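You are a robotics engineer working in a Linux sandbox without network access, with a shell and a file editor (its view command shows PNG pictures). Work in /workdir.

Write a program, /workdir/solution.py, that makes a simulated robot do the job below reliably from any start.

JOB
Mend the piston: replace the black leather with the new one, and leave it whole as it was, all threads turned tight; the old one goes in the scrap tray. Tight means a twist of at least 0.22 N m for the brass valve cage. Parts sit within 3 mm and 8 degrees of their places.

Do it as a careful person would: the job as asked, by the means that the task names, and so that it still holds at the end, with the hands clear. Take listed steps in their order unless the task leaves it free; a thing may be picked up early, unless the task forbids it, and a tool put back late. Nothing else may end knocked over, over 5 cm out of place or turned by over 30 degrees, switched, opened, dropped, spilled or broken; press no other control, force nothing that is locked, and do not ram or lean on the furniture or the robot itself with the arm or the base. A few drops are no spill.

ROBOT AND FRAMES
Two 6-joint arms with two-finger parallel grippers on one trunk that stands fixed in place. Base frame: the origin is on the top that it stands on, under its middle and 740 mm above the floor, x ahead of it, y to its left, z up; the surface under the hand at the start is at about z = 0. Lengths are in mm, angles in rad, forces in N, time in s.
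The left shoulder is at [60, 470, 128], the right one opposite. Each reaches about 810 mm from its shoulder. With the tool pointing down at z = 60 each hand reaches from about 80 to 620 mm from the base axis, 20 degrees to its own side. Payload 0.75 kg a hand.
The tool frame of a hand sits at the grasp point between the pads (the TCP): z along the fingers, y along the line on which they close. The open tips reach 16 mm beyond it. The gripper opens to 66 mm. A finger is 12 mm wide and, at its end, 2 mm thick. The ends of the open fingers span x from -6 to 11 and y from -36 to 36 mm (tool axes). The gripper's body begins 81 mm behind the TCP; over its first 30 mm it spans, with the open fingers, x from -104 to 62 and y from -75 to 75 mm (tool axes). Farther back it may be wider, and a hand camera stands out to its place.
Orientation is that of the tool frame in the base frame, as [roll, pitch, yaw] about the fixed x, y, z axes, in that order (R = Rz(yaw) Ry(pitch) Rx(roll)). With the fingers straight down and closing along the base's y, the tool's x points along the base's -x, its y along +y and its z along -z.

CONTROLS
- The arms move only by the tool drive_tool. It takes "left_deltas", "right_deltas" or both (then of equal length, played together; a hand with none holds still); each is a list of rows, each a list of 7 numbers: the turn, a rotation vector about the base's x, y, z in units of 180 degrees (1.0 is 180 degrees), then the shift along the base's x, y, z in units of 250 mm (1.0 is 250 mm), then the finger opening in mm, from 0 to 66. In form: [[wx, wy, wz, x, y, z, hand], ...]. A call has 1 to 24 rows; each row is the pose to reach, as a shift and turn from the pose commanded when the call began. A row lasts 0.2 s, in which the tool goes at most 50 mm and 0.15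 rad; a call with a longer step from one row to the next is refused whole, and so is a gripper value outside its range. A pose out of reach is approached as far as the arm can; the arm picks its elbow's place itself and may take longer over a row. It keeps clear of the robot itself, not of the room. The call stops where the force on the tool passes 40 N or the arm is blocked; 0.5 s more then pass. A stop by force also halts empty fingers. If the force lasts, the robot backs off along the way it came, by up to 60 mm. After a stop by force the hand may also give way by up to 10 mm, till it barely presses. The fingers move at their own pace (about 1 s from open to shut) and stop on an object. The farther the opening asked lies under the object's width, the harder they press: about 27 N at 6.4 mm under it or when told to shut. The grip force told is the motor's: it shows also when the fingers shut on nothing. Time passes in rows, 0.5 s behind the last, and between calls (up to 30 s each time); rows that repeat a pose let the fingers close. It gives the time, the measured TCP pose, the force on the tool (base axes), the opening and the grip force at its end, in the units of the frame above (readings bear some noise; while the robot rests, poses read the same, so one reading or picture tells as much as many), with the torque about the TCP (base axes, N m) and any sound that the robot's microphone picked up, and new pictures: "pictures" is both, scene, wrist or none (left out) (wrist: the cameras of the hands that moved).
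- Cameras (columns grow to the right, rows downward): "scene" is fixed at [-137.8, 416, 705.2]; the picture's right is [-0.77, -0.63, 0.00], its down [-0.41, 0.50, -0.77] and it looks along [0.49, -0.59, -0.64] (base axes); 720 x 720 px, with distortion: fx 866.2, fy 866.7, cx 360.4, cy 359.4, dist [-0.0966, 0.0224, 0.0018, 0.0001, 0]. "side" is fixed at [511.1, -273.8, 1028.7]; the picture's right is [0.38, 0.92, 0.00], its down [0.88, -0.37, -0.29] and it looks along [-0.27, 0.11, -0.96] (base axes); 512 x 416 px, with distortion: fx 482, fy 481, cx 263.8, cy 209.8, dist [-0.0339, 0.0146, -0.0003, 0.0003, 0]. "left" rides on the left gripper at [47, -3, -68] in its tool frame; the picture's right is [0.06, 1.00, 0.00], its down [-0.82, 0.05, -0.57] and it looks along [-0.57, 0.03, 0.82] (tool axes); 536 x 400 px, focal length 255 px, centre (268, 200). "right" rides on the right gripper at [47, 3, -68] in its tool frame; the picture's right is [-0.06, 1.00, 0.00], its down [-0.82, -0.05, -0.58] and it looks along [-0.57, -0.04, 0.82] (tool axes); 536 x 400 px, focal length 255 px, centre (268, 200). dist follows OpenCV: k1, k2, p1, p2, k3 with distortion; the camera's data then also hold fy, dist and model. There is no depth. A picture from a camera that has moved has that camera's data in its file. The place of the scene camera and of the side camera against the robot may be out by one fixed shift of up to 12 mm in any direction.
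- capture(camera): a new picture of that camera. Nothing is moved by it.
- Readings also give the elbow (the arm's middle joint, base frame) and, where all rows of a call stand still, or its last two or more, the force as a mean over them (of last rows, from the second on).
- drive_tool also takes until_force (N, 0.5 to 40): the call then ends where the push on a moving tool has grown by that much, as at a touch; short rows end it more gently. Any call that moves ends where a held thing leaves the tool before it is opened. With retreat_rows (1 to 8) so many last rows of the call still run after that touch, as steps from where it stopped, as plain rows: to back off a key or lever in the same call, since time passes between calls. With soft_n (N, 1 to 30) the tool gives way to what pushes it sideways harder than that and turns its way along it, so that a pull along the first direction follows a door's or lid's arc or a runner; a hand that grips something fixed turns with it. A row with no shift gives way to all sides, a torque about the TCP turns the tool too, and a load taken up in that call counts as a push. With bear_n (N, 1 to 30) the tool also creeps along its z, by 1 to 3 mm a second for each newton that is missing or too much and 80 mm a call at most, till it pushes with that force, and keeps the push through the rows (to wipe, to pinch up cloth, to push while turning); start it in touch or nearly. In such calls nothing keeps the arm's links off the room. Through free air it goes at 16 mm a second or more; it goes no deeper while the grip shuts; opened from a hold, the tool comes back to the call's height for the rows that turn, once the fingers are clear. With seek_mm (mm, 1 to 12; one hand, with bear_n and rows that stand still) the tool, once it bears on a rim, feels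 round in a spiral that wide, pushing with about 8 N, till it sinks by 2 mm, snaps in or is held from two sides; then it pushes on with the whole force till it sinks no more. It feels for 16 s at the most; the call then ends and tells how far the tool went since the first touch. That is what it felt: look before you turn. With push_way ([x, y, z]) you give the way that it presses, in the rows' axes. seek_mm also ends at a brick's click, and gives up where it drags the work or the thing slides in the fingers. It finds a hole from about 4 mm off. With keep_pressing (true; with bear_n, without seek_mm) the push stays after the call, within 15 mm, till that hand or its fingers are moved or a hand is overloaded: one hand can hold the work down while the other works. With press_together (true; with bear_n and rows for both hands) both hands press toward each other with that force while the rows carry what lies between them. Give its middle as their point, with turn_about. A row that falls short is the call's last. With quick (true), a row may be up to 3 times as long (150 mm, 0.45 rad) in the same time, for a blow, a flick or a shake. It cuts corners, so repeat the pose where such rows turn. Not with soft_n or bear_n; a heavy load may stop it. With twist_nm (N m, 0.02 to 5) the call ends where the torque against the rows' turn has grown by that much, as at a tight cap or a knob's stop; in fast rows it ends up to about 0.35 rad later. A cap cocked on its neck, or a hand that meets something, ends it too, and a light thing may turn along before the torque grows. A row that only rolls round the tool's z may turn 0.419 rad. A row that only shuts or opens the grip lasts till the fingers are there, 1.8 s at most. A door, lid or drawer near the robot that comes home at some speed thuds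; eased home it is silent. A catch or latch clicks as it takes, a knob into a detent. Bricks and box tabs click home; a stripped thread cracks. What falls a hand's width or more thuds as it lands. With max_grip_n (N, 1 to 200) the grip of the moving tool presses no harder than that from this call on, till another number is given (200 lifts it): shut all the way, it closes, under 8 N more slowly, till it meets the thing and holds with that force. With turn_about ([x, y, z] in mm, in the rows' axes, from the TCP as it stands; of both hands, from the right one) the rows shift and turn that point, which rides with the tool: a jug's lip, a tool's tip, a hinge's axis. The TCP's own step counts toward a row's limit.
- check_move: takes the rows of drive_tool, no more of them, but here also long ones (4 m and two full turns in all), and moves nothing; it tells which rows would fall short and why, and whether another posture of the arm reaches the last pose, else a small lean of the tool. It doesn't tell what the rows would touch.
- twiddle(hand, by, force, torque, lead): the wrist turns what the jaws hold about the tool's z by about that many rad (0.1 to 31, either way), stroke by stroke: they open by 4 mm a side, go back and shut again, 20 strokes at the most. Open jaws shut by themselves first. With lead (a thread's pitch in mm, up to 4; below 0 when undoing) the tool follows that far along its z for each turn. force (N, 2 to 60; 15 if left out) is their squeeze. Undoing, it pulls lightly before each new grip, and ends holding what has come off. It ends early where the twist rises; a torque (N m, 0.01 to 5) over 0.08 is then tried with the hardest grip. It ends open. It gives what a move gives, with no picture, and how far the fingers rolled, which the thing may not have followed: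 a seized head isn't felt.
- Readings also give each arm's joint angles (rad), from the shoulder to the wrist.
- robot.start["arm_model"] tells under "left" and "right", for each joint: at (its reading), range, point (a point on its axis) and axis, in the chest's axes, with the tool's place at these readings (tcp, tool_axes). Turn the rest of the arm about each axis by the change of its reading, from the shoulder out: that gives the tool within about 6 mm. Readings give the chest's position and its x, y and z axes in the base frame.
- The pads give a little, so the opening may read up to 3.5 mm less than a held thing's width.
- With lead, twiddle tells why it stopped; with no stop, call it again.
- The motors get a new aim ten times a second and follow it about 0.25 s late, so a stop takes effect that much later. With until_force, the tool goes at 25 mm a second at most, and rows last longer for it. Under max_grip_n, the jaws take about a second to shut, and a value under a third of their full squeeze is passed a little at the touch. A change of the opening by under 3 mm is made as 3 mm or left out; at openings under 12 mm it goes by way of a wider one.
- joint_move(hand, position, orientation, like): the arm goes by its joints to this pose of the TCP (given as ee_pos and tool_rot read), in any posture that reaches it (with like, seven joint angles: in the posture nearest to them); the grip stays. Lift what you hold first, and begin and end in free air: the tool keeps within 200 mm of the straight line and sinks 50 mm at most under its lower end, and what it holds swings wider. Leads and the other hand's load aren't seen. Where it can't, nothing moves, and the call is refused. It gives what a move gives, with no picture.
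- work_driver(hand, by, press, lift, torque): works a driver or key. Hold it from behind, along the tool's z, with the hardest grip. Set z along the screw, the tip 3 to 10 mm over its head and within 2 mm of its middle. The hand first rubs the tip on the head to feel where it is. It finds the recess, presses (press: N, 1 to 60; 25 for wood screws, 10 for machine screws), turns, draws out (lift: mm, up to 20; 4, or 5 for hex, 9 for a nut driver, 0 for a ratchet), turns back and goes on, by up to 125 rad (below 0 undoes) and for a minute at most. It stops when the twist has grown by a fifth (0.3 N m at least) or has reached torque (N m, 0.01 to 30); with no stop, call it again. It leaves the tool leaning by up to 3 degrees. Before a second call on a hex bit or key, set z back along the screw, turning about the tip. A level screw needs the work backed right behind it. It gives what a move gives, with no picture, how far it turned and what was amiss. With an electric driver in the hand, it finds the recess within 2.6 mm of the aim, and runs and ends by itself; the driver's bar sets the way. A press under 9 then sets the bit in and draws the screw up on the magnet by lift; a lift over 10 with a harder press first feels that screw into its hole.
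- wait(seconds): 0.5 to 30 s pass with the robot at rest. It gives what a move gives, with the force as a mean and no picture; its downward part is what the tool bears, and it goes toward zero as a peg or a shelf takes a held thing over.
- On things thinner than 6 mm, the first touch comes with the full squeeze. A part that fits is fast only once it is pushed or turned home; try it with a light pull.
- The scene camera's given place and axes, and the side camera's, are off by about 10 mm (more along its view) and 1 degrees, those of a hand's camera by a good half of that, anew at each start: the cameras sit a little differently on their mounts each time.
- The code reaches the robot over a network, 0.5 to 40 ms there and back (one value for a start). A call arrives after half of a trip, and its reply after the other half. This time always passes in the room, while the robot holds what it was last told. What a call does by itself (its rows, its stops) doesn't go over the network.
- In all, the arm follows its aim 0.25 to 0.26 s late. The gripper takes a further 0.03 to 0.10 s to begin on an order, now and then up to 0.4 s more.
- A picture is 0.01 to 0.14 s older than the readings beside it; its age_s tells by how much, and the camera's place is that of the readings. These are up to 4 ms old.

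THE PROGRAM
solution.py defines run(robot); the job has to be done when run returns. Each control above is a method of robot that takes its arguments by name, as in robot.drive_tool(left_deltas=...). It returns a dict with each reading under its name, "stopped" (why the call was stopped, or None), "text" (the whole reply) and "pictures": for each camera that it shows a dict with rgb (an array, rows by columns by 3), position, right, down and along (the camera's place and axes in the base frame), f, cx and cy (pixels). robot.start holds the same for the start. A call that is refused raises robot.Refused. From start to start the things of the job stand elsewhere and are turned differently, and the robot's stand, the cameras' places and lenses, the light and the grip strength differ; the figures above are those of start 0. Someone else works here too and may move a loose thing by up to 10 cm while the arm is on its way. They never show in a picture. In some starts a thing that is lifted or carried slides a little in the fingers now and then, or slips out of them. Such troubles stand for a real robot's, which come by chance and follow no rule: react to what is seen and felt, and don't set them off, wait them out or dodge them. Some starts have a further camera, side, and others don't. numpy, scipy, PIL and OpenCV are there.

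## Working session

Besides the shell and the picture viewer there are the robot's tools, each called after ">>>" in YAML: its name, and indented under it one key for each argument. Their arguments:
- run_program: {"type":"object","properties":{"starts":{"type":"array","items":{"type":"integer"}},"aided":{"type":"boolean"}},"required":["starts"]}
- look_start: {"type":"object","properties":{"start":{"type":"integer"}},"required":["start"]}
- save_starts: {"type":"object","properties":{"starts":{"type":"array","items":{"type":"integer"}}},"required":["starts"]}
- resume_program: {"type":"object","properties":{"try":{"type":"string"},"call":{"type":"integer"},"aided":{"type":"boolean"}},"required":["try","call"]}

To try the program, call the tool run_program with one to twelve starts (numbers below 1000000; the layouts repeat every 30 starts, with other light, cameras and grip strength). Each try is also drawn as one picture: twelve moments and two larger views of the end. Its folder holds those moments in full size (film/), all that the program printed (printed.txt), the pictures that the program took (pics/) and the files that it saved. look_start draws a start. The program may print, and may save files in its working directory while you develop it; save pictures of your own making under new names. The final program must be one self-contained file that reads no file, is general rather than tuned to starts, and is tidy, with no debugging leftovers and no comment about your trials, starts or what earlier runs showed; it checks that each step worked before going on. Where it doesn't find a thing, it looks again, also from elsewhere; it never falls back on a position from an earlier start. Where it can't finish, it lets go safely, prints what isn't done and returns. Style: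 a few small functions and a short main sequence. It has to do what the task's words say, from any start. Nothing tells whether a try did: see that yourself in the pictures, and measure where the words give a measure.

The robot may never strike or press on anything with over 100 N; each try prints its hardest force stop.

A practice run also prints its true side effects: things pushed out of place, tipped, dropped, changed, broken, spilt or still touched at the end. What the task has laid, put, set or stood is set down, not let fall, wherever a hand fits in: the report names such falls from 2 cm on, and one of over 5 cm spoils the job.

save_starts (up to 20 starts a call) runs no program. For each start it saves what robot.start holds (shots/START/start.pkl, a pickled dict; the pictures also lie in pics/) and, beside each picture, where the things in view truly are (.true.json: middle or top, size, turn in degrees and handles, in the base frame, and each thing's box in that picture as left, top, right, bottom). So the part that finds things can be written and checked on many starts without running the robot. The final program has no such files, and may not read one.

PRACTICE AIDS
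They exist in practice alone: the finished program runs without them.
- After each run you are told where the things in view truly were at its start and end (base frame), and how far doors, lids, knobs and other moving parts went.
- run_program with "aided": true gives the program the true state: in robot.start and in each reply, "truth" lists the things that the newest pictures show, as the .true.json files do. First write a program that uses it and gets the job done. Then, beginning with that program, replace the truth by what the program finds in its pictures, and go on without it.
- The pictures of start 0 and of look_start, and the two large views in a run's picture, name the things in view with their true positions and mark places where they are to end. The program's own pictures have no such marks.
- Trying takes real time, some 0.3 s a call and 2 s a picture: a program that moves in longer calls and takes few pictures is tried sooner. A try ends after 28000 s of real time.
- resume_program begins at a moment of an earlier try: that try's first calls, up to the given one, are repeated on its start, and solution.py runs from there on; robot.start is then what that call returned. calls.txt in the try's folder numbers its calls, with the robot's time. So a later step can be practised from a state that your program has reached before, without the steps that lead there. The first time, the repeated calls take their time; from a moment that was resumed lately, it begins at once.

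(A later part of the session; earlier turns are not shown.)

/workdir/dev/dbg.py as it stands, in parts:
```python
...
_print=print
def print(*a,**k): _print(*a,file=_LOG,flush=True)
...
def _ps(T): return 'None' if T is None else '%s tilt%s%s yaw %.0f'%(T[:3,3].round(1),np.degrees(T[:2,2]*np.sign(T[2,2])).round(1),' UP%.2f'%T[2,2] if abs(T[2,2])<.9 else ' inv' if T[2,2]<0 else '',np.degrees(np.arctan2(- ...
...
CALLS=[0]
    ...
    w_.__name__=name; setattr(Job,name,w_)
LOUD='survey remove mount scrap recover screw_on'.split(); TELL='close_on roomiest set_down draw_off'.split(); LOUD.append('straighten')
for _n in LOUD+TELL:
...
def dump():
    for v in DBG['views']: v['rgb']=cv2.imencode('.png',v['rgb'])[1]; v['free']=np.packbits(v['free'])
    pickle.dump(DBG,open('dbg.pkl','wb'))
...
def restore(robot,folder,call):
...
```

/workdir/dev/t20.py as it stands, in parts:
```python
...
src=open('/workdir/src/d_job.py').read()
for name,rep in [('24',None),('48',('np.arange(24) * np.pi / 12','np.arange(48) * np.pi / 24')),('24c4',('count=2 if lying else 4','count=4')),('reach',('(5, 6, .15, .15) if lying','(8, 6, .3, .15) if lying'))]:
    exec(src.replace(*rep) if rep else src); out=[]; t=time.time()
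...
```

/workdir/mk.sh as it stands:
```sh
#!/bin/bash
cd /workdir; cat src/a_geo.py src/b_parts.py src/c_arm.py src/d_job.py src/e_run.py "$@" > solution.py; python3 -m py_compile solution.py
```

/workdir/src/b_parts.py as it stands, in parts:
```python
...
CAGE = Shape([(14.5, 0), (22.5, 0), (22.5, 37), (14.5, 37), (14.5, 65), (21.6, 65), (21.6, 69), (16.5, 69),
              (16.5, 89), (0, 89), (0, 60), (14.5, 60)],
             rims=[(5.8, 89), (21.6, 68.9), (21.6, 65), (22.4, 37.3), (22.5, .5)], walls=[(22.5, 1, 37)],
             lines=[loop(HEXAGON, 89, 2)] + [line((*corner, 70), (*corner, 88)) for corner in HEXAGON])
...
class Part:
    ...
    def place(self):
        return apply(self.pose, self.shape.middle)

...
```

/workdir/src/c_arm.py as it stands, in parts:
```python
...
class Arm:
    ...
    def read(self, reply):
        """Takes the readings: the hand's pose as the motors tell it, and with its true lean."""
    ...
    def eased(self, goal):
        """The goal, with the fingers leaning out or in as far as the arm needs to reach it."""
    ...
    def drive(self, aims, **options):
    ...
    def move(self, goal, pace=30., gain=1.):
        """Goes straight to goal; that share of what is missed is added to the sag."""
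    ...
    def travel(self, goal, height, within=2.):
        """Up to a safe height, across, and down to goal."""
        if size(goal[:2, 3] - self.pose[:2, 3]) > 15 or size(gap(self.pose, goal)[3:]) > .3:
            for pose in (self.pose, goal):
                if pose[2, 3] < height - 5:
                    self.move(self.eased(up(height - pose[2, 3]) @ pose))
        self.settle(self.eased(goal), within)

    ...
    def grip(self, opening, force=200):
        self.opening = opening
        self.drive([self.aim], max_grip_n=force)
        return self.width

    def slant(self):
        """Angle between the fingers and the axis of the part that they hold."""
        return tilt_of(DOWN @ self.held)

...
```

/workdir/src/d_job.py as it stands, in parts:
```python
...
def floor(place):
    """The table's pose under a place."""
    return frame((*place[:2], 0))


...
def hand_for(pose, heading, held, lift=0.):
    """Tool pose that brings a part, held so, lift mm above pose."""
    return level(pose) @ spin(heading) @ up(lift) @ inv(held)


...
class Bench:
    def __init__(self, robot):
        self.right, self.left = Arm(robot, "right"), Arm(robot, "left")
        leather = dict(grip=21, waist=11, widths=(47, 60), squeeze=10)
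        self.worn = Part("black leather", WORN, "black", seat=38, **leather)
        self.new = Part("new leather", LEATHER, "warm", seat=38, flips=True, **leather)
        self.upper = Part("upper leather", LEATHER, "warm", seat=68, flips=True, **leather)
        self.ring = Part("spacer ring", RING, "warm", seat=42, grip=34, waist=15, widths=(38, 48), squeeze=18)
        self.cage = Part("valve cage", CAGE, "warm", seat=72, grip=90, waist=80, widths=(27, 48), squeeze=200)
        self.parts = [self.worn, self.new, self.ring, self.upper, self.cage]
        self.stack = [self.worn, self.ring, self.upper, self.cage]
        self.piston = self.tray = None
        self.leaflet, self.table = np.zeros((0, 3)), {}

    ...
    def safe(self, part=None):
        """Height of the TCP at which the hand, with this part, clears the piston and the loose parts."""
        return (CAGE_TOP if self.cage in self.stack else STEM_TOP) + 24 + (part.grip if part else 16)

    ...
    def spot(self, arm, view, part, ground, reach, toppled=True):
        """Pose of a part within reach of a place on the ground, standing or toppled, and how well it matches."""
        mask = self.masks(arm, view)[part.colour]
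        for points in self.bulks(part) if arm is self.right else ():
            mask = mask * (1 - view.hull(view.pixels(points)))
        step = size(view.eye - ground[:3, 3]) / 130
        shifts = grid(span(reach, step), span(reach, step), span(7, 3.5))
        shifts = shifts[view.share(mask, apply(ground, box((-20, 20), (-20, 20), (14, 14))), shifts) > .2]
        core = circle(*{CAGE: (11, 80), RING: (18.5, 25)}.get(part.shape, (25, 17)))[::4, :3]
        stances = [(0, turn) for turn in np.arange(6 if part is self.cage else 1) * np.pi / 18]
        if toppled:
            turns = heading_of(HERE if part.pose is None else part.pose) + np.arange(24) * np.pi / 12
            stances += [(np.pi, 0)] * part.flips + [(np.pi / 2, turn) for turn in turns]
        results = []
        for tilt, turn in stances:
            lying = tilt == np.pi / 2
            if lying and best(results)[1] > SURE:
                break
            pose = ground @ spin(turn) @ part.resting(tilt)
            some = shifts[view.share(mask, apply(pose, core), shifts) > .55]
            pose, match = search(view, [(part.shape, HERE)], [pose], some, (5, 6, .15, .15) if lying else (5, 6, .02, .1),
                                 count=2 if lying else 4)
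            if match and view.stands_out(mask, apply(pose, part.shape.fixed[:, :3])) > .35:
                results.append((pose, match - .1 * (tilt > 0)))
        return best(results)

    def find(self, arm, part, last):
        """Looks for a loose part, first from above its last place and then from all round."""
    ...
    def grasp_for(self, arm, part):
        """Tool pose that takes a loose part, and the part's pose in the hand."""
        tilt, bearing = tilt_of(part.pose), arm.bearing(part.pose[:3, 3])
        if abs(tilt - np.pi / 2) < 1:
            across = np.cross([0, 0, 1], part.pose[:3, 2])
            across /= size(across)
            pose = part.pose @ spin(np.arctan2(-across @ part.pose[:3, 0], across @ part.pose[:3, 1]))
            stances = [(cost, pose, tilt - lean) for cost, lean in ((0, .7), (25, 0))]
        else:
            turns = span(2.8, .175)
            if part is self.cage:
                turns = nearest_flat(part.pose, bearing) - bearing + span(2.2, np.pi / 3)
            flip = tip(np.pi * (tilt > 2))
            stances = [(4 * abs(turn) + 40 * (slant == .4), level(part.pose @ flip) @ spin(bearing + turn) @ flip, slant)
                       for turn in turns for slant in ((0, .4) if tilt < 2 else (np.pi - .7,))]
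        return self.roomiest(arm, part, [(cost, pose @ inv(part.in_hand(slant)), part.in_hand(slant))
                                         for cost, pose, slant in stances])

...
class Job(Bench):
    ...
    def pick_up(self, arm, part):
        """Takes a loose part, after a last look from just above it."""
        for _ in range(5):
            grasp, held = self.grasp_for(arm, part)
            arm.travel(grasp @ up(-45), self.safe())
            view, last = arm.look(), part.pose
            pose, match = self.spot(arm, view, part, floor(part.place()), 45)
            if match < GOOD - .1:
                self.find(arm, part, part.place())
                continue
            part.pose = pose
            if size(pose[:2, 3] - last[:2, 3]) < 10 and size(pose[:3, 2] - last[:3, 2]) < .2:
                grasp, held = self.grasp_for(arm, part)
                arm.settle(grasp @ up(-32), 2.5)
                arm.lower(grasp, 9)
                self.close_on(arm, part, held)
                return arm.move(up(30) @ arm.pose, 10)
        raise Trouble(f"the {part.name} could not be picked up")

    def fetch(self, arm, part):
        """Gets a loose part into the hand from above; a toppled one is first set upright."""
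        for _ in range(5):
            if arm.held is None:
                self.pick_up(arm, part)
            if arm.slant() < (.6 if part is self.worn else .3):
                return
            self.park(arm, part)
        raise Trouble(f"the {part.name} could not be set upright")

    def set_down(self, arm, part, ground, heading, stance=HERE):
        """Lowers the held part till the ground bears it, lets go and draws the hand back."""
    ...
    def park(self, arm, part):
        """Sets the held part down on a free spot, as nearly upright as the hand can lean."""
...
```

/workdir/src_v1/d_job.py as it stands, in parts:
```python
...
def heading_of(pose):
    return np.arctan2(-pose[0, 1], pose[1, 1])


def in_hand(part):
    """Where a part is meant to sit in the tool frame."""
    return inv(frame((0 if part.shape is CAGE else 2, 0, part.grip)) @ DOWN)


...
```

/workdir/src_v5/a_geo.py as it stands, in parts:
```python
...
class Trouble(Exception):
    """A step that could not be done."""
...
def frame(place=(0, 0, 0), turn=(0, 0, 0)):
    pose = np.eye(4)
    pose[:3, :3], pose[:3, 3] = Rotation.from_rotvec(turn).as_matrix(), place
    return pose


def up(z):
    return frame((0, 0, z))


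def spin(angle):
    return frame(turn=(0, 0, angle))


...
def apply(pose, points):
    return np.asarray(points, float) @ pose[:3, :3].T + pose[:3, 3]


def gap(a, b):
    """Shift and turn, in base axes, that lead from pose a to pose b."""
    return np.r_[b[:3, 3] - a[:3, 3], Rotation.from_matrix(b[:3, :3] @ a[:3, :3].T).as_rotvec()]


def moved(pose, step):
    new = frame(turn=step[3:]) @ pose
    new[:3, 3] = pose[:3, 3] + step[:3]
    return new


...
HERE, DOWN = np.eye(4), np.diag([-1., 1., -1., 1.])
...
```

View /workdir/pics/s.jpg

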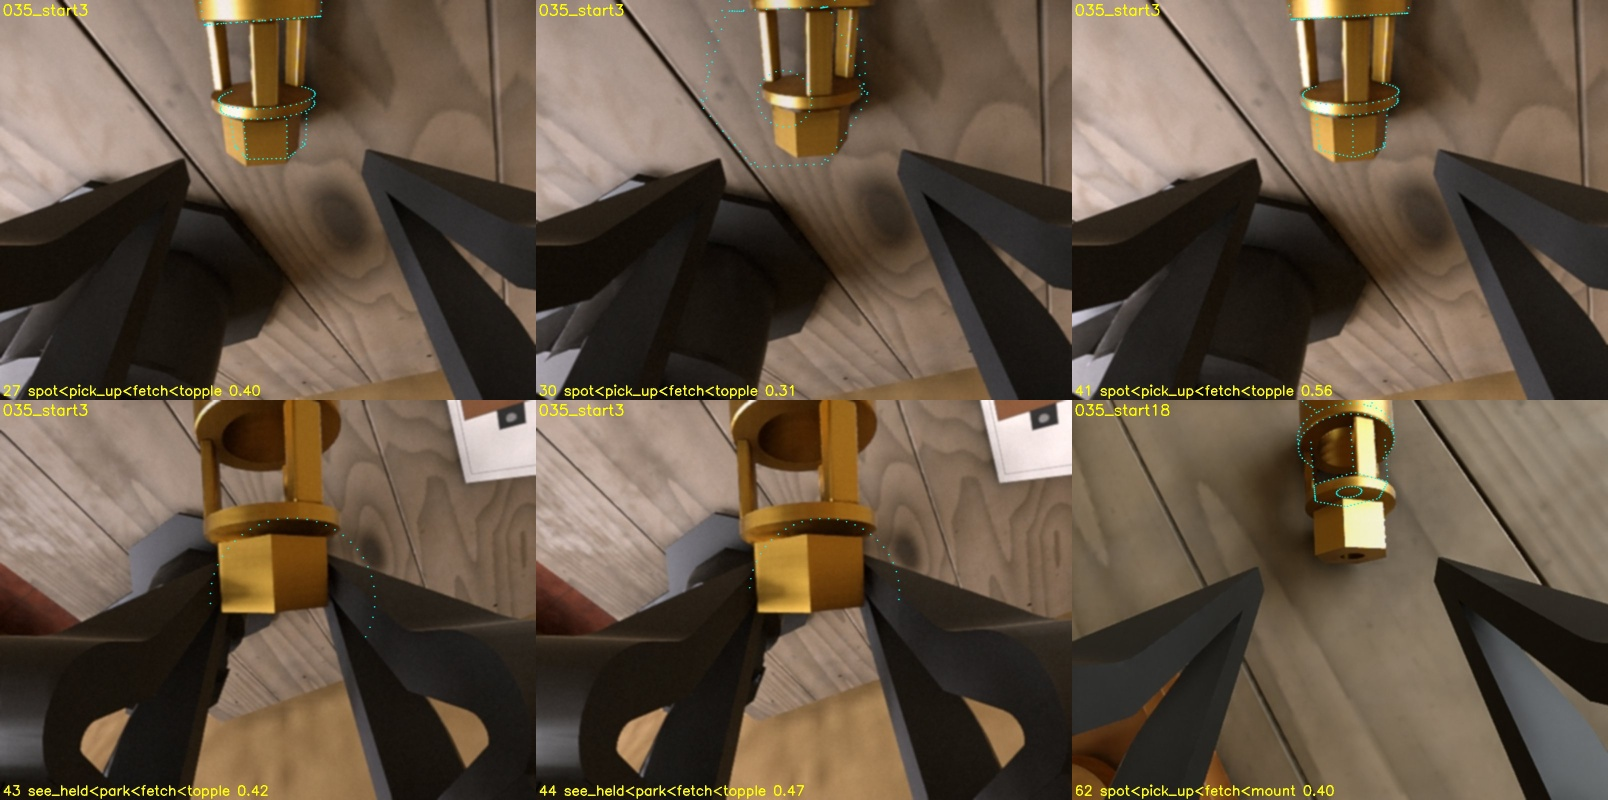

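```bash
cd /workdir && python3 - <<'E'
def sub(f,a,b):
    s=open(f).read(); assert s.count(a)==1,(f,a,s.count(a)); open(f,'w').write(s.replace(a,b))
sub('src/d_job.py','np.arange(24) * np.pi / 12','np.arange(48) * np.pi / 24')
sub('src/d_job.py','''(5, 6, .15, .15) if lying else (5, 6, .02, .1),
                                 count=2 if lying else 4)''','''(5, 6, .15, .15) if lying else (5, 6, .02, .1), count=4)''')
sub('src/d_job.py','waist=80','waist=81')
sub('src/d_job.py','''            stances = [(cost, pose, tilt - lean) for cost, lean in ((0, .7), (25, 0))]
''','''            stances = [(cost, pose, tilt - lean) for cost, lean in ((0, .7), (25, 0))]
            if part is self.cage:
                stances = [(30 * lean + 5 * side, pose @ spin(np.pi * (side < 0)), side * (tilt - lean))
                           for lean in (0, .3, .6) for side in (-1, 1)]
''')
sub('src/d_job.py','''            arm.travel(grasp @ up(-45), self.safe())
''','''            arm.travel(grasp @ frame((max(0, held[0, 3] - 35), 0, -45)), self.safe())
''')
E
cat > dev/x2.py <<'E'

def run(robot):
    import traceback
    try:
        job=restore(robot,'035_start3',156); a=job.right; part=job.cage
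        def shot(tag):
            r=robot.capture(camera='right'); print(tag,_ps(a.pose),a.width,a.reply['right_finger_force'],a.force,[(t['centre'],t['tilt']) for t in r.get('truth') or [] if 'cage' in t['name']])
        job.find(a,part,part.place()); job.pick_up(a,part); shot('picked')
        lying=a.pose@a.held; head,back=apply(lying,(0,0,part.waist)),-lying[:3,2]*[1,1,0]
        hand=floor(head)@spin(heading_of(a.pose))@DOWN@frame((-3,0,-8))
        a.move(up(92)@hand,5); shot('lifted')
        for f in (16,12,9,7,5,4,3):
            a.grip(0,f); a.drive([a.aim]*4); shot('force %d'%f)
    except Exception: print(traceback.format_exc())
    finally: dump(); _print(open('log.txt').read()[-3800:])
E
./mk.sh dev/dbg.py dev/x2.py
```

```text
(no output)
```

>>> resume_program:
  try: "035_start3"
  call: 156
  aided: true

```text
start 3: the program ran to its end; ended at 370 s after 41 calls; force stops 0; side effects: piston cage is still touched; picture: runs/036_start3/film.png
truly, at the start (base frame, mm): piston body middle [245.0, -70.0, 61.0], turned -90.0 degrees; new leather middle [178.0, -248.0, 9.0], turned -153.0 degrees; brass spacer ring middle [245.0, -70.0, 55.0], turned -90.0 degrees; new leather middle [245.0, -70.0, 77.0], turned -90.0 degrees; brass poppet middle [245.0, -70.0, 109.0], turned -90.0 degrees; brass valve cage middle [245.0, -70.0, 116.0], turned -90.0 degrees; black leather middle [245.0, -70.0, 47.0], turned -90.0 degrees; scrap tray top [382.0, 135.0, 4.0], turned 4.0 degrees; scrap tray middle [382.0, 135.0, 15.0], turned -86.0 degrees; piston leaflet middle [480.0, -298.0, 133.0], turned -88.0 degrees
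truly, at the end (base frame, mm): piston body middle [245.0, -70.0, 61.0], turned -89.0 degrees; new leather middle [178.0, -248.0, 9.0], turned -153.0 degrees; brass spacer ring middle [244.0, -70.0, 55.0], turned -89.0 degrees; new leather middle [244.0, -70.0, 77.0], turned -89.0 degrees; brass poppet middle [244.0, -70.0, 109.0], turned -92.0 degrees; brass valve cage middle [217.0, -386.0, 47.0], turned 30.0 degrees; black leather middle [244.0, -70.0, 47.0], turned -89.0 degrees; scrap tray top [382.0, 135.0, 4.0], turned 4.0 degrees; piston leaflet middle [480.0, -298.0, 133.0], turned -88.0 degrees; scrap tray middle [382.0, 135.0, 15.0], turned -86.0 degrees
  [1/v0] spot<find<run m=0.67 [ 255.  -315.7   29.4] tilt[29.5 48.6] UP-0.13 yaw -124 stances [0.55, 0, 0.67] 4.6s
  [2/v1] spot<find<run m=0.70 [ 251.8 -316.8   26.7] tilt[30.  48.6] UP-0.07 yaw -123 stances [0.5, 0, 0.7] 4.3s
  -> roomiest [ 210.9 -383.    28.7] tilt[ 0. -0.] inv yaw 58 crowding 38
  [3/v2] spot<pick_up<run m=0.62 [ 257.  -315.8   23.2] tilt[31.4 47.9] UP-0.04 yaw -124 stances [0.26, 0, 0.62] 9.0s
  -> roomiest [ 214.3 -381.    28.1] tilt[ 0. -0.] inv yaw 57 crowding 35
picked [ 213.9 -380.2   53.8] tilt[0.  0.1] inv yaw 56 31.5 32.7 [2.0, -0.8, -9.8] [([231.0, -358.0, 37.0], 68)]
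lifted [ 212.9 -380.1   98.8] tilt[0.2 0.2] inv yaw 56 30.8 32.5 [1.6, 0.6, -11.7] [([230.0, -361.0, 76.0], 59)]
force 16 [ 213.7 -379.7  100.4] tilt[-0.2  0.5] inv yaw 56 30.9 17.3 [2.0, 0.2, -7.6] [([216.0, -388.0, 55.0], 11)]
force 12 [ 213.9 -379.   101.5] tilt[-0.5  0.3] inv yaw 56 30.9 13.2 [3.2, 2.9, -6.9] [([216.0, -387.0, 55.0], 10)]
force 9 [ 214.1 -378.9  101.7] tilt[-0.5  0.3] inv yaw 56 31.1 9.9 [1.0, 1.8, -6.4] [([216.0, -387.0, 56.0], 10)]
force 7 [ 214.4 -378.9  101.9] tilt[-0.6  0.3] inv yaw 56 31.1 6.8 [1.6, 1.1, -5.7] [([217.0, -387.0, 56.0], 10)]
force 5 [ 214.5 -378.8  102.1] tilt[-0.6  0.2] inv yaw 56 31.1 6.5 [1.8, 1.9, -6.0] [([217.0, -387.0, 56.0], 10)]
force 4 [ 214.6 -378.5  102.6] tilt[-0.6  0.2] inv yaw 56 31.3 3.1 [2.0, 1.0, -6.2] [([217.0, -386.0, 47.0], 9)]
force 3 [ 214.8 -378.4  102.8] tilt[-0.7  0.1] inv yaw 56 31.3 3.5 [2.5, 1.1, -5.0] [([217.0, -386.0, 47.0], 9)]
```

```bash
cd /workdir && python3 - <<'E'
def sub(f,a,b):
    s=open(f).read(); assert s.count(a)==1,(f,a,s.count(a)); open(f,'w').write(s.replace(a,b))
sub('src/d_job.py','''                return
            self.park(arm, part)
        raise Trouble(f"the {part.name} could not be set upright")
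''','''                return
            if part is self.cage and arm.slant() > .7:
                self.stand_up(arm, part)
            else:
                self.park(arm, part)
        raise Trouble(f"the {part.name} could not be set upright")

    def stand_up(self, arm, part):
        """Lifts the toppled cage's head in a light grip, so that it swings upright, and stands it there."""
        ground, heading = floor(arm.pose[:3, 3]), heading_of(arm.pose)
        arm.grip(0, 9)
        arm.held = part.in_hand()
        arm.move(arm.eased(hand_for(ground, heading, arm.held, 14)), 5)
        self.set_down(arm, part, ground, heading)
''')
E
cat > dev/x1.py <<'E'

_run=run
START=int(os.getcwd().split('start')[-1])
def truth(a,name): return [(t['centre'],t['tilt']) for t in a.reply.get('truth') or [] if t['name']==name and 'centre' in t]
def drops(robot):
    """practice: parts are let fall while they are carried"""
    rng=np.random.default_rng(START); travel=Arm.travel; left={}
    def w_t(s,goal,height,*a,**k):
        f=sys._getframe(1); part=f.f_locals.get('part')
        if s.held is not None and part is not None and f.f_code.co_name in ('thread_on','park','scrap') and left.setdefault(part.name,2 if part.shape is CAGE else 1) and rng.random()<(.9 if part.shape is CAGE else .55):
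            left[part.name]-=1
            if s.pose[2,3]<height-5: s.move(s.eased(up(height-s.pose[2,3])@s.pose))
            u=rng.uniform(.55,1) if f.f_code.co_name=='park' else rng.uniform(0,.45)
            g=gap(s.pose,goal)*u; g[2]=0; mid=s.eased(moved(s.pose,g)); s.move(mid)
            s.opening=66; d=np.r_[rng.normal(0,2,2),0,rng.normal(0,.03,3)]
            s.drive([moved(s.aim,d*i) for i in range(1,5)]); s.opening=0
            print('DROPPED',part.name,CALLS[0],_ps(s.pose)); raise Trouble('dropped')
        return travel(s,goal,height,*a,**k)
    Arm.travel=w_t; _run(robot)
def run(robot):
    import traceback
    try: MODES.get(START,_run)(robot)
    except Exception: print(traceback.format_exc())
    finally: dump(); _print(open('log.txt').read()[-100:])
MODES={s:drops for s in (3,5,6,8,9,10,13,19,22)}
E
sed -i "s/TELL='close_on roomiest set_down draw_off'.split(); LOUD.append('straighten')/TELL='close_on roomiest set_down draw_off'.split(); LOUD+=['straighten','stand_up']/" dev/dbg.py; ./mk.sh dev/dbg.py dev/x1.py
```

```text
(no output)
```

>>> run_program:
  starts: [18,3,5,6,8,9,10,13]
  aided: true

```text
start 18: the program ran to its end; ended at 842 s after 488 calls; force stops 0; side effects: none; picture: runs/037_start18/film.png
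truly, at the start (base frame, mm): piston body middle [345.0, -120.0, 61.0], turned -90.0 degrees; new leather middle [182.0, -177.0, 9.0], turned 89.0 degrees; brass spacer ring middle [345.0, -120.0, 55.0], turned -90.0 degrees; new leather middle [345.0, -120.0, 77.0], turned -90.0 degrees; brass poppet middle [345.0, -120.0, 109.0], turned -90.0 degrees; brass valve cage middle [345.0, -120.0, 116.0], turned -90.0 degrees; black leather middle [345.0, -120.0, 47.0], turned -90.0 degrees; scrap tray top [528.0, 84.0, 4.0], turned 1.0 degrees; piston leaflet middle [587.0, -363.0, 133.0], turned -92.0 degrees; scrap tray middle [528.0, 84.0, 15.0], turned -89.0 degrees
truly, at the end (base frame, mm): piston body middle [345.0, -120.0, 61.0], turned -90.0 degrees; new leather middle [344.0, -120.0, 47.0], turned 78.0 degrees; brass spacer ring middle [344.0, -120.0, 55.0], turned -89.0 degrees; new leather middle [344.0, -120.0, 77.0], turned -100.0 degrees; brass poppet middle [344.0, -121.0, 109.0], turned -89.0 degrees; brass valve cage middle [201.0, -492.0, 22.0], turned -26.0 degrees; black leather middle [257.0, 45.0, 9.0], turned -37.0 degrees; scrap tray top [528.0, 84.0, 4.0], turned 1.0 degrees; piston leaflet middle [587.0, -363.0, 133.0], turned -92.0 degrees
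pped: every try with the valve cage failed. Not done: mount the valve cage, scrap the black leather

start 3: the program ran to its end; ended at 1567 s after 916 calls; force stops 0; side effects: piston worn was dropped, not set down; picture: runs/037_start3/film.png
truly, at the start (base frame, mm): piston body middle [245.0, -70.0, 61.0], turned -90.0 degrees; new leather middle [178.0, -248.0, 9.0], turned -153.0 degrees; brass spacer ring middle [245.0, -70.0, 55.0], turned -90.0 degrees; new leather middle [245.0, -70.0, 77.0], turned -90.0 degrees; brass poppet middle [245.0, -70.0, 109.0], turned -90.0 degrees; brass valve cage middle [245.0, -70.0, 116.0], turned -90.0 degrees; black leather middle [245.0, -70.0, 47.0], turned -90.0 degrees; scrap tray top [382.0, 135.0, 4.0], turned 4.0 degrees; scrap tray middle [382.0, 135.0, 15.0], turned -86.0 degrees; piston leaflet middle [480.0, -298.0, 133.0], turned -88.0 degrees
truly, at the end (base frame, mm): piston body middle [245.0, -70.0, 61.0], turned -90.0 degrees; new leather middle [143.0, -364.0, 9.0], turned -174.0 degrees; brass spacer ring middle [244.0, -70.0, 55.0], turned -129.0 degrees; new leather middle [244.0, -71.0, 47.0], turned -101.0 degrees; brass poppet middle [245.0, -71.0, 109.0], turned -90.0 degrees; brass valve cage middle [158.0, -254.0, 22.0], turned 59.0 degrees; black leather middle [193.0, 58.0, 9.0], turned -12.0 degrees; scrap tray top [382.0, 135.0, 4.0], turned 4.0 degrees; piston leaflet middle [480.0, -298.0, 133.0], turned -88.0 degrees; scrap tray middle [382.0, 135.0, 15.0], turned -86.0 degrees
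er leather failed. Not done: mount the upper leather, mount the valve cage, scrap the black leather

start 5: the program ran to its end; ended at 934 s after 507 calls; force stops 0; side effects: piston cage was dropped, not set down; piston spacer was dropped, not set down; picture: runs/037_start5/film.png
truly, at the start (base frame, mm): piston body middle [295.0, -120.0, 61.0], turned -90.0 degrees; new leather middle [179.0, -126.0, 9.0], turned 20.0 degrees; brass spacer ring middle [295.0, -120.0, 55.0], turned -90.0 degrees; new leather middle [295.0, -120.0, 77.0], turned -90.0 degrees; brass poppet middle [295.0, -120.0, 109.0], turned -90.0 degrees; brass valve cage middle [295.0, -120.0, 116.0], turned -90.0 degrees; black leather middle [295.0, -120.0, 47.0], turned -90.0 degrees; scrap tray top [284.0, 135.0, 4.0], turned 23.0 degrees; scrap tray middle [284.0, 135.0, 15.0], turned -67.0 degrees; piston leaflet middle [538.0, -455.0, 133.0], turned -87.0 degrees
truly, at the end (base frame, mm): piston body middle [295.0, -120.0, 61.0], turned -89.0 degrees; new leather middle [295.0, -120.0, 47.0], turned -96.0 degrees; brass spacer ring middle [295.0, -120.0, 55.0], turned -15.0 degrees; new leather middle [294.0, -120.0, 77.0], turned -108.0 degrees; brass poppet middle [294.0, -120.0, 109.0], turned -89.0 degrees; brass valve cage middle [210.0, -444.0, 22.0], turned 157.0 degrees; black leather middle [165.0, 0.0, 9.0], turned -32.0 degrees; scrap tray top [284.0, 135.0, 4.0], turned 23.0 degrees; piston leaflet middle [538.0, -455.0, 133.0], turned -87.0 degrees; scrap tray middle [284.0, 135.0, 15.0], turned -67.0 degrees
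pped: every try with the valve cage failed. Not done: mount the valve cage, scrap the black leather

start 6: the program ran to its end; ended at 1048 s after 680 calls; force stops 0; side effects: piston cage was dropped, not set down; piston spacer was dropped, not set down; picture: runs/037_start6/film.png
truly, at the start (base frame, mm): piston body middle [345.0, -170.0, 61.0], turned -90.0 degrees; new leather middle [291.0, -354.0, 9.0], turned 145.0 degrees; brass spacer ring middle [345.0, -170.0, 55.0], turned -90.0 degrees; new leather middle [345.0, -170.0, 77.0], turned -90.0 degrees; brass poppet middle [345.0, -170.0, 109.0], turned -90.0 degrees; brass valve cage middle [345.0, -170.0, 116.0], turned -90.0 degrees; black leather middle [345.0, -170.0, 47.0], turned -90.0 degrees; scrap tray top [415.0, 193.0, 4.0], turned 29.0 degrees; scrap tray middle [415.0, 193.0, 15.0], turned -61.0 degrees; piston leaflet middle [568.0, -472.0, 133.0], turned -91.0 degrees
truly, at the end (base frame, mm): piston body middle [345.0, -170.0, 61.0], turned -92.0 degrees; new leather middle [345.0, -171.0, 47.0], turned 134.0 degrees; brass spacer ring middle [345.0, -170.0, 55.0], turned -109.0 degrees; new leather middle [345.0, -170.0, 77.0], turned -103.0 degrees; brass poppet middle [344.0, -170.0, 109.0], turned -93.0 degrees; brass valve cage middle [345.0, -170.0, 116.0], turned -133.0 degrees; black leather middle [418.0, 193.0, 13.0], turned 118.0 degrees; scrap tray top [415.0, 193.0, 4.0], turned 29.0 degrees; scrap tray middle [415.0, 193.0, 15.0], turned -61.0 degrees; piston leaflet middle [568.0, -472.0, 133.0], turned -91.0 degrees
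[0.  0.4] yaw -57  0.6s
The piston is mended and tight, and the black leather is in the scrap tray.

start 8: the program ran to its end; ended at 1989 s after 722 calls; force stops 4, the hardest at 58 N; side effects: piston cage on the floor; piston worn was dropped, not set down; picture: runs/037_start8/film.png
truly, at the start (base frame, mm): piston body middle [295.0, -120.0, 61.0], turned -90.0 degrees; new leather middle [185.0, -190.0, 9.0], turned 29.0 degrees; brass spacer ring middle [295.0, -120.0, 55.0], turned -90.0 degrees; new leather middle [295.0, -120.0, 77.0], turned -90.0 degrees; brass poppet middle [295.0, -120.0, 109.0], turned -90.0 degrees; brass valve cage middle [295.0, -120.0, 116.0], turned -90.0 degrees; black leather middle [295.0, -120.0, 47.0], turned -90.0 degrees; scrap tray top [259.0, 97.0, 4.0], turned 27.0 degrees; piston leaflet middle [473.0, -464.0, 133.0], turned -103.0 degrees; scrap tray middle [259.0, 97.0, 15.0], turned -63.0 degrees
truly, at the end (base frame, mm): piston body middle [295.0, -120.0, 61.0], turned -90.0 degrees; new leather middle [295.0, -121.0, 47.0], turned -153.0 degrees; brass spacer ring middle [295.0, -120.0, 55.0], turned -112.0 degrees; new leather middle [295.0, -120.0, 77.0], turned -76.0 degrees; brass poppet middle [295.0, -120.0, 109.0], turned -86.0 degrees; brass valve cage middle [132.0, 330.0, -718.0], turned 17.0 degrees; black leather middle [199.0, -85.0, 9.0], turned -50.0 degrees; scrap tray top [259.0, 97.0, 4.0], turned 27.0 degrees; scrap tray middle [259.0, 97.0, 15.0], turned -63.0 degrees
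pped: every try with the valve cage failed. Not done: mount the valve cage, scrap the black leather

start 9: the program ran to its end; ended at 447 s after 260 calls; force stops 0; side effects: none; picture: runs/037_start9/film.png
truly, at the start (base frame, mm): piston body middle [295.0, -170.0, 61.0], turned -90.0 degrees; new leather middle [212.0, -264.0, 9.0], turned -126.0 degrees; brass spacer ring middle [295.0, -170.0, 55.0], turned -90.0 degrees; new leather middle [295.0, -170.0, 77.0], turned -90.0 degrees; brass poppet middle [295.0, -170.0, 109.0], turned -90.0 degrees; brass valve cage middle [295.0, -170.0, 116.0], turned -90.0 degrees; black leather middle [295.0, -170.0, 47.0], turned -90.0 degrees; scrap tray top [362.0, 33.0, 4.0], turned 16.0 degrees; piston leaflet middle [474.0, -529.0, 133.0], turned -104.0 degrees
truly, at the end (base frame, mm): piston body middle [295.0, -170.0, 61.0], turned -88.0 degrees; new leather middle [-6.0, -121.0, 9.0], turned 40.0 degrees; new leather middle [114.0, -208.0, 9.0], turned -27.0 degrees; brass poppet middle [295.0, -170.0, 109.0], turned -88.0 degrees; brass valve cage middle [235.0, -55.0, 22.0], turned 133.0 degrees; black leather middle [174.0, 33.0, 9.0], turned -7.0 degrees; scrap tray top [362.0, 33.0, 4.0], turned 16.0 degrees; scrap tray middle [362.0, 33.0, 15.0], turned -74.0 degrees
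f<let_go<run [  -5.5 -114.1  172.1] tilt[0.1 0.7] inv yaw 101 [ 1.77  0.01  1.75 -0.04  1.36  0.02]

start 10: the program ran to its end; ended at 1527 s after 1069 calls; force stops 0; side effects: none; picture: runs/037_start10/film.png
truly, at the start (base frame, mm): piston body middle [295.0, -170.0, 61.0], turned -90.0 degrees; new leather middle [168.0, -284.0, 9.0], turned -121.0 degrees; brass spacer ring middle [295.0, -170.0, 55.0], turned -90.0 degrees; new leather middle [295.0, -170.0, 77.0], turned -90.0 degrees; brass poppet middle [295.0, -170.0, 109.0], turned -90.0 degrees; brass valve cage middle [295.0, -170.0, 116.0], turned -90.0 degrees; black leather middle [295.0, -170.0, 47.0], turned -90.0 degrees; scrap tray top [283.0, 106.0, 4.0], turned 1.0 degrees; piston leaflet middle [515.0, -451.0, 133.0], turned -101.0 degrees
truly, at the end (base frame, mm): piston body middle [295.0, -170.0, 61.0], turned -92.0 degrees; new leather middle [294.0, -170.0, 47.0], turned 123.0 degrees; brass spacer ring middle [295.0, -171.0, 55.0], turned 176.0 degrees; new leather middle [295.0, -170.0, 77.0], turned 10.0 degrees; brass poppet middle [295.0, -170.0, 109.0], turned -92.0 degrees; brass valve cage middle [295.0, -170.0, 116.0], turned -42.0 degrees; black leather middle [284.0, 99.0, 13.0], turned 75.0 degrees; scrap tray top [283.0, 106.0, 4.0], turned 1.0 degrees; piston leaflet middle [515.0, -451.0, 133.0], turned -101.0 degrees; scrap tray middle [283.0, 106.0, 15.0], turned -89.0 degrees
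[-1. -0.] yaw -90  0.6s
The piston is mended and tight, and the black leather is in the scrap tray.

start 13: the program ran to its end; ended at 1175 s after 719 calls; force stops 0; side effects: none; picture: runs/037_start13/film.png
truly, at the start (base frame, mm): piston body middle [245.0, -170.0, 61.0], turned -90.0 degrees; new leather middle [285.0, -344.0, 9.0], turned -177.0 degrees; brass spacer ring middle [245.0, -170.0, 55.0], turned -90.0 degrees; new leather middle [245.0, -170.0, 77.0], turned -90.0 degrees; brass poppet middle [245.0, -170.0, 109.0], turned -90.0 degrees; brass valve cage middle [245.0, -170.0, 116.0], turned -90.0 degrees; black leather middle [245.0, -170.0, 47.0], turned -90.0 degrees; scrap tray top [454.0, 153.0, 4.0], turned -22.0 degrees; piston leaflet middle [470.0, -342.0, 133.0], turned -95.0 degrees
truly, at the end (base frame, mm): piston body middle [245.0, -170.0, 61.0], turned -92.0 degrees; new leather middle [244.0, -170.0, 47.0], turned -127.0 degrees; brass spacer ring middle [245.0, -171.0, 55.0], turned -31.0 degrees; new leather middle [244.0, -170.0, 77.0], turned -52.0 degrees; brass poppet middle [245.0, -170.0, 109.0], turned -92.0 degrees; brass valve cage middle [245.0, -170.0, 116.0], turned -114.0 degrees; black leather middle [451.0, 155.0, 13.0], turned 53.0 degrees; scrap tray top [454.0, 153.0, 4.0], turned -22.0 degrees; piston leaflet middle [470.0, -342.0, 133.0], turned -95.0 degrees; scrap tray middle [454.0, 153.0, 15.0], turned -112.0 degrees
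.1 -0.3] yaw -112  0.6s
The piston is mended and tight, and the black leather is in the scrap tray.
```

```bash
cd /workdir && cat > dev/lg.sh <<'E'
#!/bin/bash
# lg.sh run from-pattern lines
sed -n "/$2/,\$p" /workdir/runs/$1/log.txt | grep -v "TROUBLE\|see_top\|  trim \|grip_cage\|roll [-0-9]" | sed 's/; the commanded pose is now the measured one//; s/  */ /g; s/stopped in row [0-9]* //' | cut -c1-${4:-150} | head -${3:-40}
E
chmod +x dev/lg.sh; dev/lg.sh 037_start18 "^mount valve" 32; echo; dev/lg.sh 037_start5 "^mount valve" 24
```

```text
mount valve cage call 405 t=620
 -> roomiest [ 274.4 -289. 89.8] tilt[-0.1 -0. ] inv yaw 41 crowding 0
 [45/v39] spot<pick_up<fetch m=0.76 [ 273. -290.1 -0.6] tilt[0.5 0.3] yaw 40 stances [0.76, 0, 0] 0.7s
 -> roomiest [ 273.8 -289.7 89.4] tilt[0.5 0.3] inv yaw 40 crowding 0
 STOPPED call 421 (right hand): the held thing left the tool move<travel<thread_on<mount [ 277.5 -286.3 211.5] tilt[0.5 0.4] inv yaw 40 [2.3, 1.4, 2.2
Setback: (right hand): the held thing left the tool.
recover valve cage call 421 t=642
 [46/v40] spot<find<recover m=0.71 [ 184. -537.7 21.1] tilt[-20.6 -53.4] UP-0.03 yaw 69 stances [0.46, 0, 0.71] 4.3s
 [47/v41] spot<find<recover m=0.75 [ 183.2 -532.5 35.7] tilt[-23.4 -51.1] UP-0.19 yaw 69 stances [0.3, 0, 0.75] 1.8s
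mount valve cage call 429 t=657
 -> roomiest [ 215. -463. 27.9] tilt[-0. 0.] inv yaw -115 crowding 46
 [48/v42] spot<pick_up<fetch m=0.69 [ 182. -528.9 23.7] tilt[-23.5 -52.2] UP-0.03 yaw 66 stances [0.26, 0, 0.69] 11.6s
 -> roomiest [ 214. -457.8 29.1] tilt[-0. 0.] inv yaw -114 crowding 45
 SHORT call 434 ["right hand out of reach, approached as far as the arm can: row 2 (row 2: the arm would meet the robot's body; short by 13.0 mm and 0
Setback: a move fell short.
recover valve cage call 434 t=681
 [49/v43] spot<find<recover m=0.70 [ 182.4 -529.7 28.4] tilt[-21.6 -52.9] UP-0.06 yaw 69 stances [0.48, 0, 0.7] 5.0s
 [50/v44] spot<find<recover m=0.70 [ 182.5 -531.7 27.4] tilt[-21.6 -52.9] UP-0.08 yaw 69 stances [0.53, 0, 0.7] 5.5s
mount valve cage call 442 t=702
 -> roomiest [ 212. -459.8 29.3] tilt[-0. 0.] inv yaw -112 crowding 46
 SHORT call 445 ["right hand out of reach, approached as far as the arm can: row 7 (row 7: the arm would meet the robot's body; short by 5.0 mm and 0.
Setback: a move fell short.
recover valve cage call 445 t=716
 [51/v45] spot<find<recover m=0.72 [ 182.5 -529.4 27.7] tilt[-21.8 -52.8] UP-0.07 yaw 69 stances [0.5, 0, 0.72] 5.9s
mount valve cage call 451 t=729
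 -> roomiest [ 212.2 -457.5 30.3] tilt[-0. 0.] inv yaw -112 crowding 45
 SHORT call 454 ["right hand out of reach, approached as far as the arm can: row 7 (row 7: the arm would meet the robot's body; short by 7.0 mm and 0.
Setback: a move fell short.
recover valve cage call 454 t=744
 [52/v46] spot<find<recover m=0.72 [ 182.2 -529.6 26.1] tilt[-21.8 -52.9] UP-0.05 yaw 69 stances [0.47, 0, 0.72] 5.3s
mount valve cage call 460 t=757
 -> roomiest [ 211.9 -457.6 30. ] tilt[-0. 0.] inv yaw -112 crowding 46

mount valve cage call 397 t=646
 -> roomiest [ 245.8 -383.2 16.7] tilt[ 0. -0.] inv yaw -29 crowding 12
 [47/v41] spot<pick_up<fetch m=0.64 [ 311.2 -420. 21.8] tilt[ 51.4 -25.3] UP-0.02 yaw 153 stances [0.28, 0, 0.64] 11.3s
 -> roomiest [ 241.3 -385.5 28. ] tilt[-0. -0.] inv yaw -26 crowding 19
stand_up valve cage call 409 t=674
 contact set_down<stand_up z=92.5 goal z=80.0
 -> set down [ 243.5 -386.8 2.5] tilt[-0.5 0.1] yaw -27 over ground 2.5
 -> roomiest [ 242.7 -386.6 92.5] tilt[-0.5 0.1] inv yaw 33 crowding 0
 [48/v42] spot<pick_up<fetch m=0.79 [ 257. -394.7 -2.5] tilt[ 0.3 -0.7] yaw 34 stances [0.79, 0, 0] 0.7s
 -> roomiest [ 257.4 -395.7 87.5] tilt[ 0.3 -0.7] inv yaw 34 crowding 0
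 [49/v43] spot<pick_up<fetch m=0.79 [ 256.3 -394.4 -2.4] tilt[ 0.1 -0.7] yaw 34 stances [0.79, 0, 0] 0.6s
 -> roomiest [ 256.5 -395.5 87.6] tilt[ 0.1 -0.7] inv yaw 34 crowding 0
 SOUND ['heard: thud'] thread_on<mount<run<drops
DROPPED valve cage 439 [ 259.8 -397.1 244. ] tilt[-1.4 6.5] inv yaw 27
Setback: dropped.
recover valve cage call 439 t=714
 [50/v44] spot<find<recover m=0.66 [ 229.2 -399.8 10.5] tilt[-20.4 -53.4] UP0.07 yaw -112 stances [0.48, 0, 0.66] 4.9s
 [51/v45] spot<find<recover m=0.62 [ 227.2 -400.2 25.8] tilt[21.5 53.1] UP-0.04 yaw -111 stances [0.42, 0, 0.62] 6.0s
 [52/v46] spot<find<recover m=0.63 [ 237.3 -401.1 19.7] tilt[26.9 50.6] UP-0.04 yaw -119 stances [0.5, 0, 0.63] 6.4s
mount valve cage call 448 t=737
 -> roomiest [ 201.5 -472.5 24.2] tilt[ 0. -0.] inv yaw 69 crowding 50
 SHORT call 450 ["right hand out of reach, approached as far as the arm can: row 6 (row 6: the arm would meet the robot's body; short by 6.0 mm and 0.
Setback: a move fell short.
recover valve cage call 450 t=749
```

```bash
cd /workdir && ls && wc -l src/*.py && cat dev/lg.sh && cat mk.sh
```

```text
__pycache__
dev
mk.sh
pics
runs
shots
solution.py
src
src_v1
src_v2
src_v3
src_v4
src_v5
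start0
  280 src/a_geo.py
   75 src/b_parts.py
  223 src/c_arm.py
  653 src/d_job.py
   17 src/e_run.py
 1248 total
#!/bin/bash
# lg.sh run from-pattern lines
sed -n "/$2/,\$p" /workdir/runs/$1/log.txt | grep -v "TROUBLE\|see_top\|  trim \|grip_cage\|roll [-0-9]" | sed 's/; the commanded pose is now the measured one//; s/  */ /g; s/stopped in row [0-9]* //' | cut -c1-${4:-150} | head -${3:-40}
#!/bin/bash
cd /workdir; cat src/a_geo.py src/b_parts.py src/c_arm.py src/d_job.py src/e_run.py "$@" > solution.py; python3 -m py_compile solution.py
```

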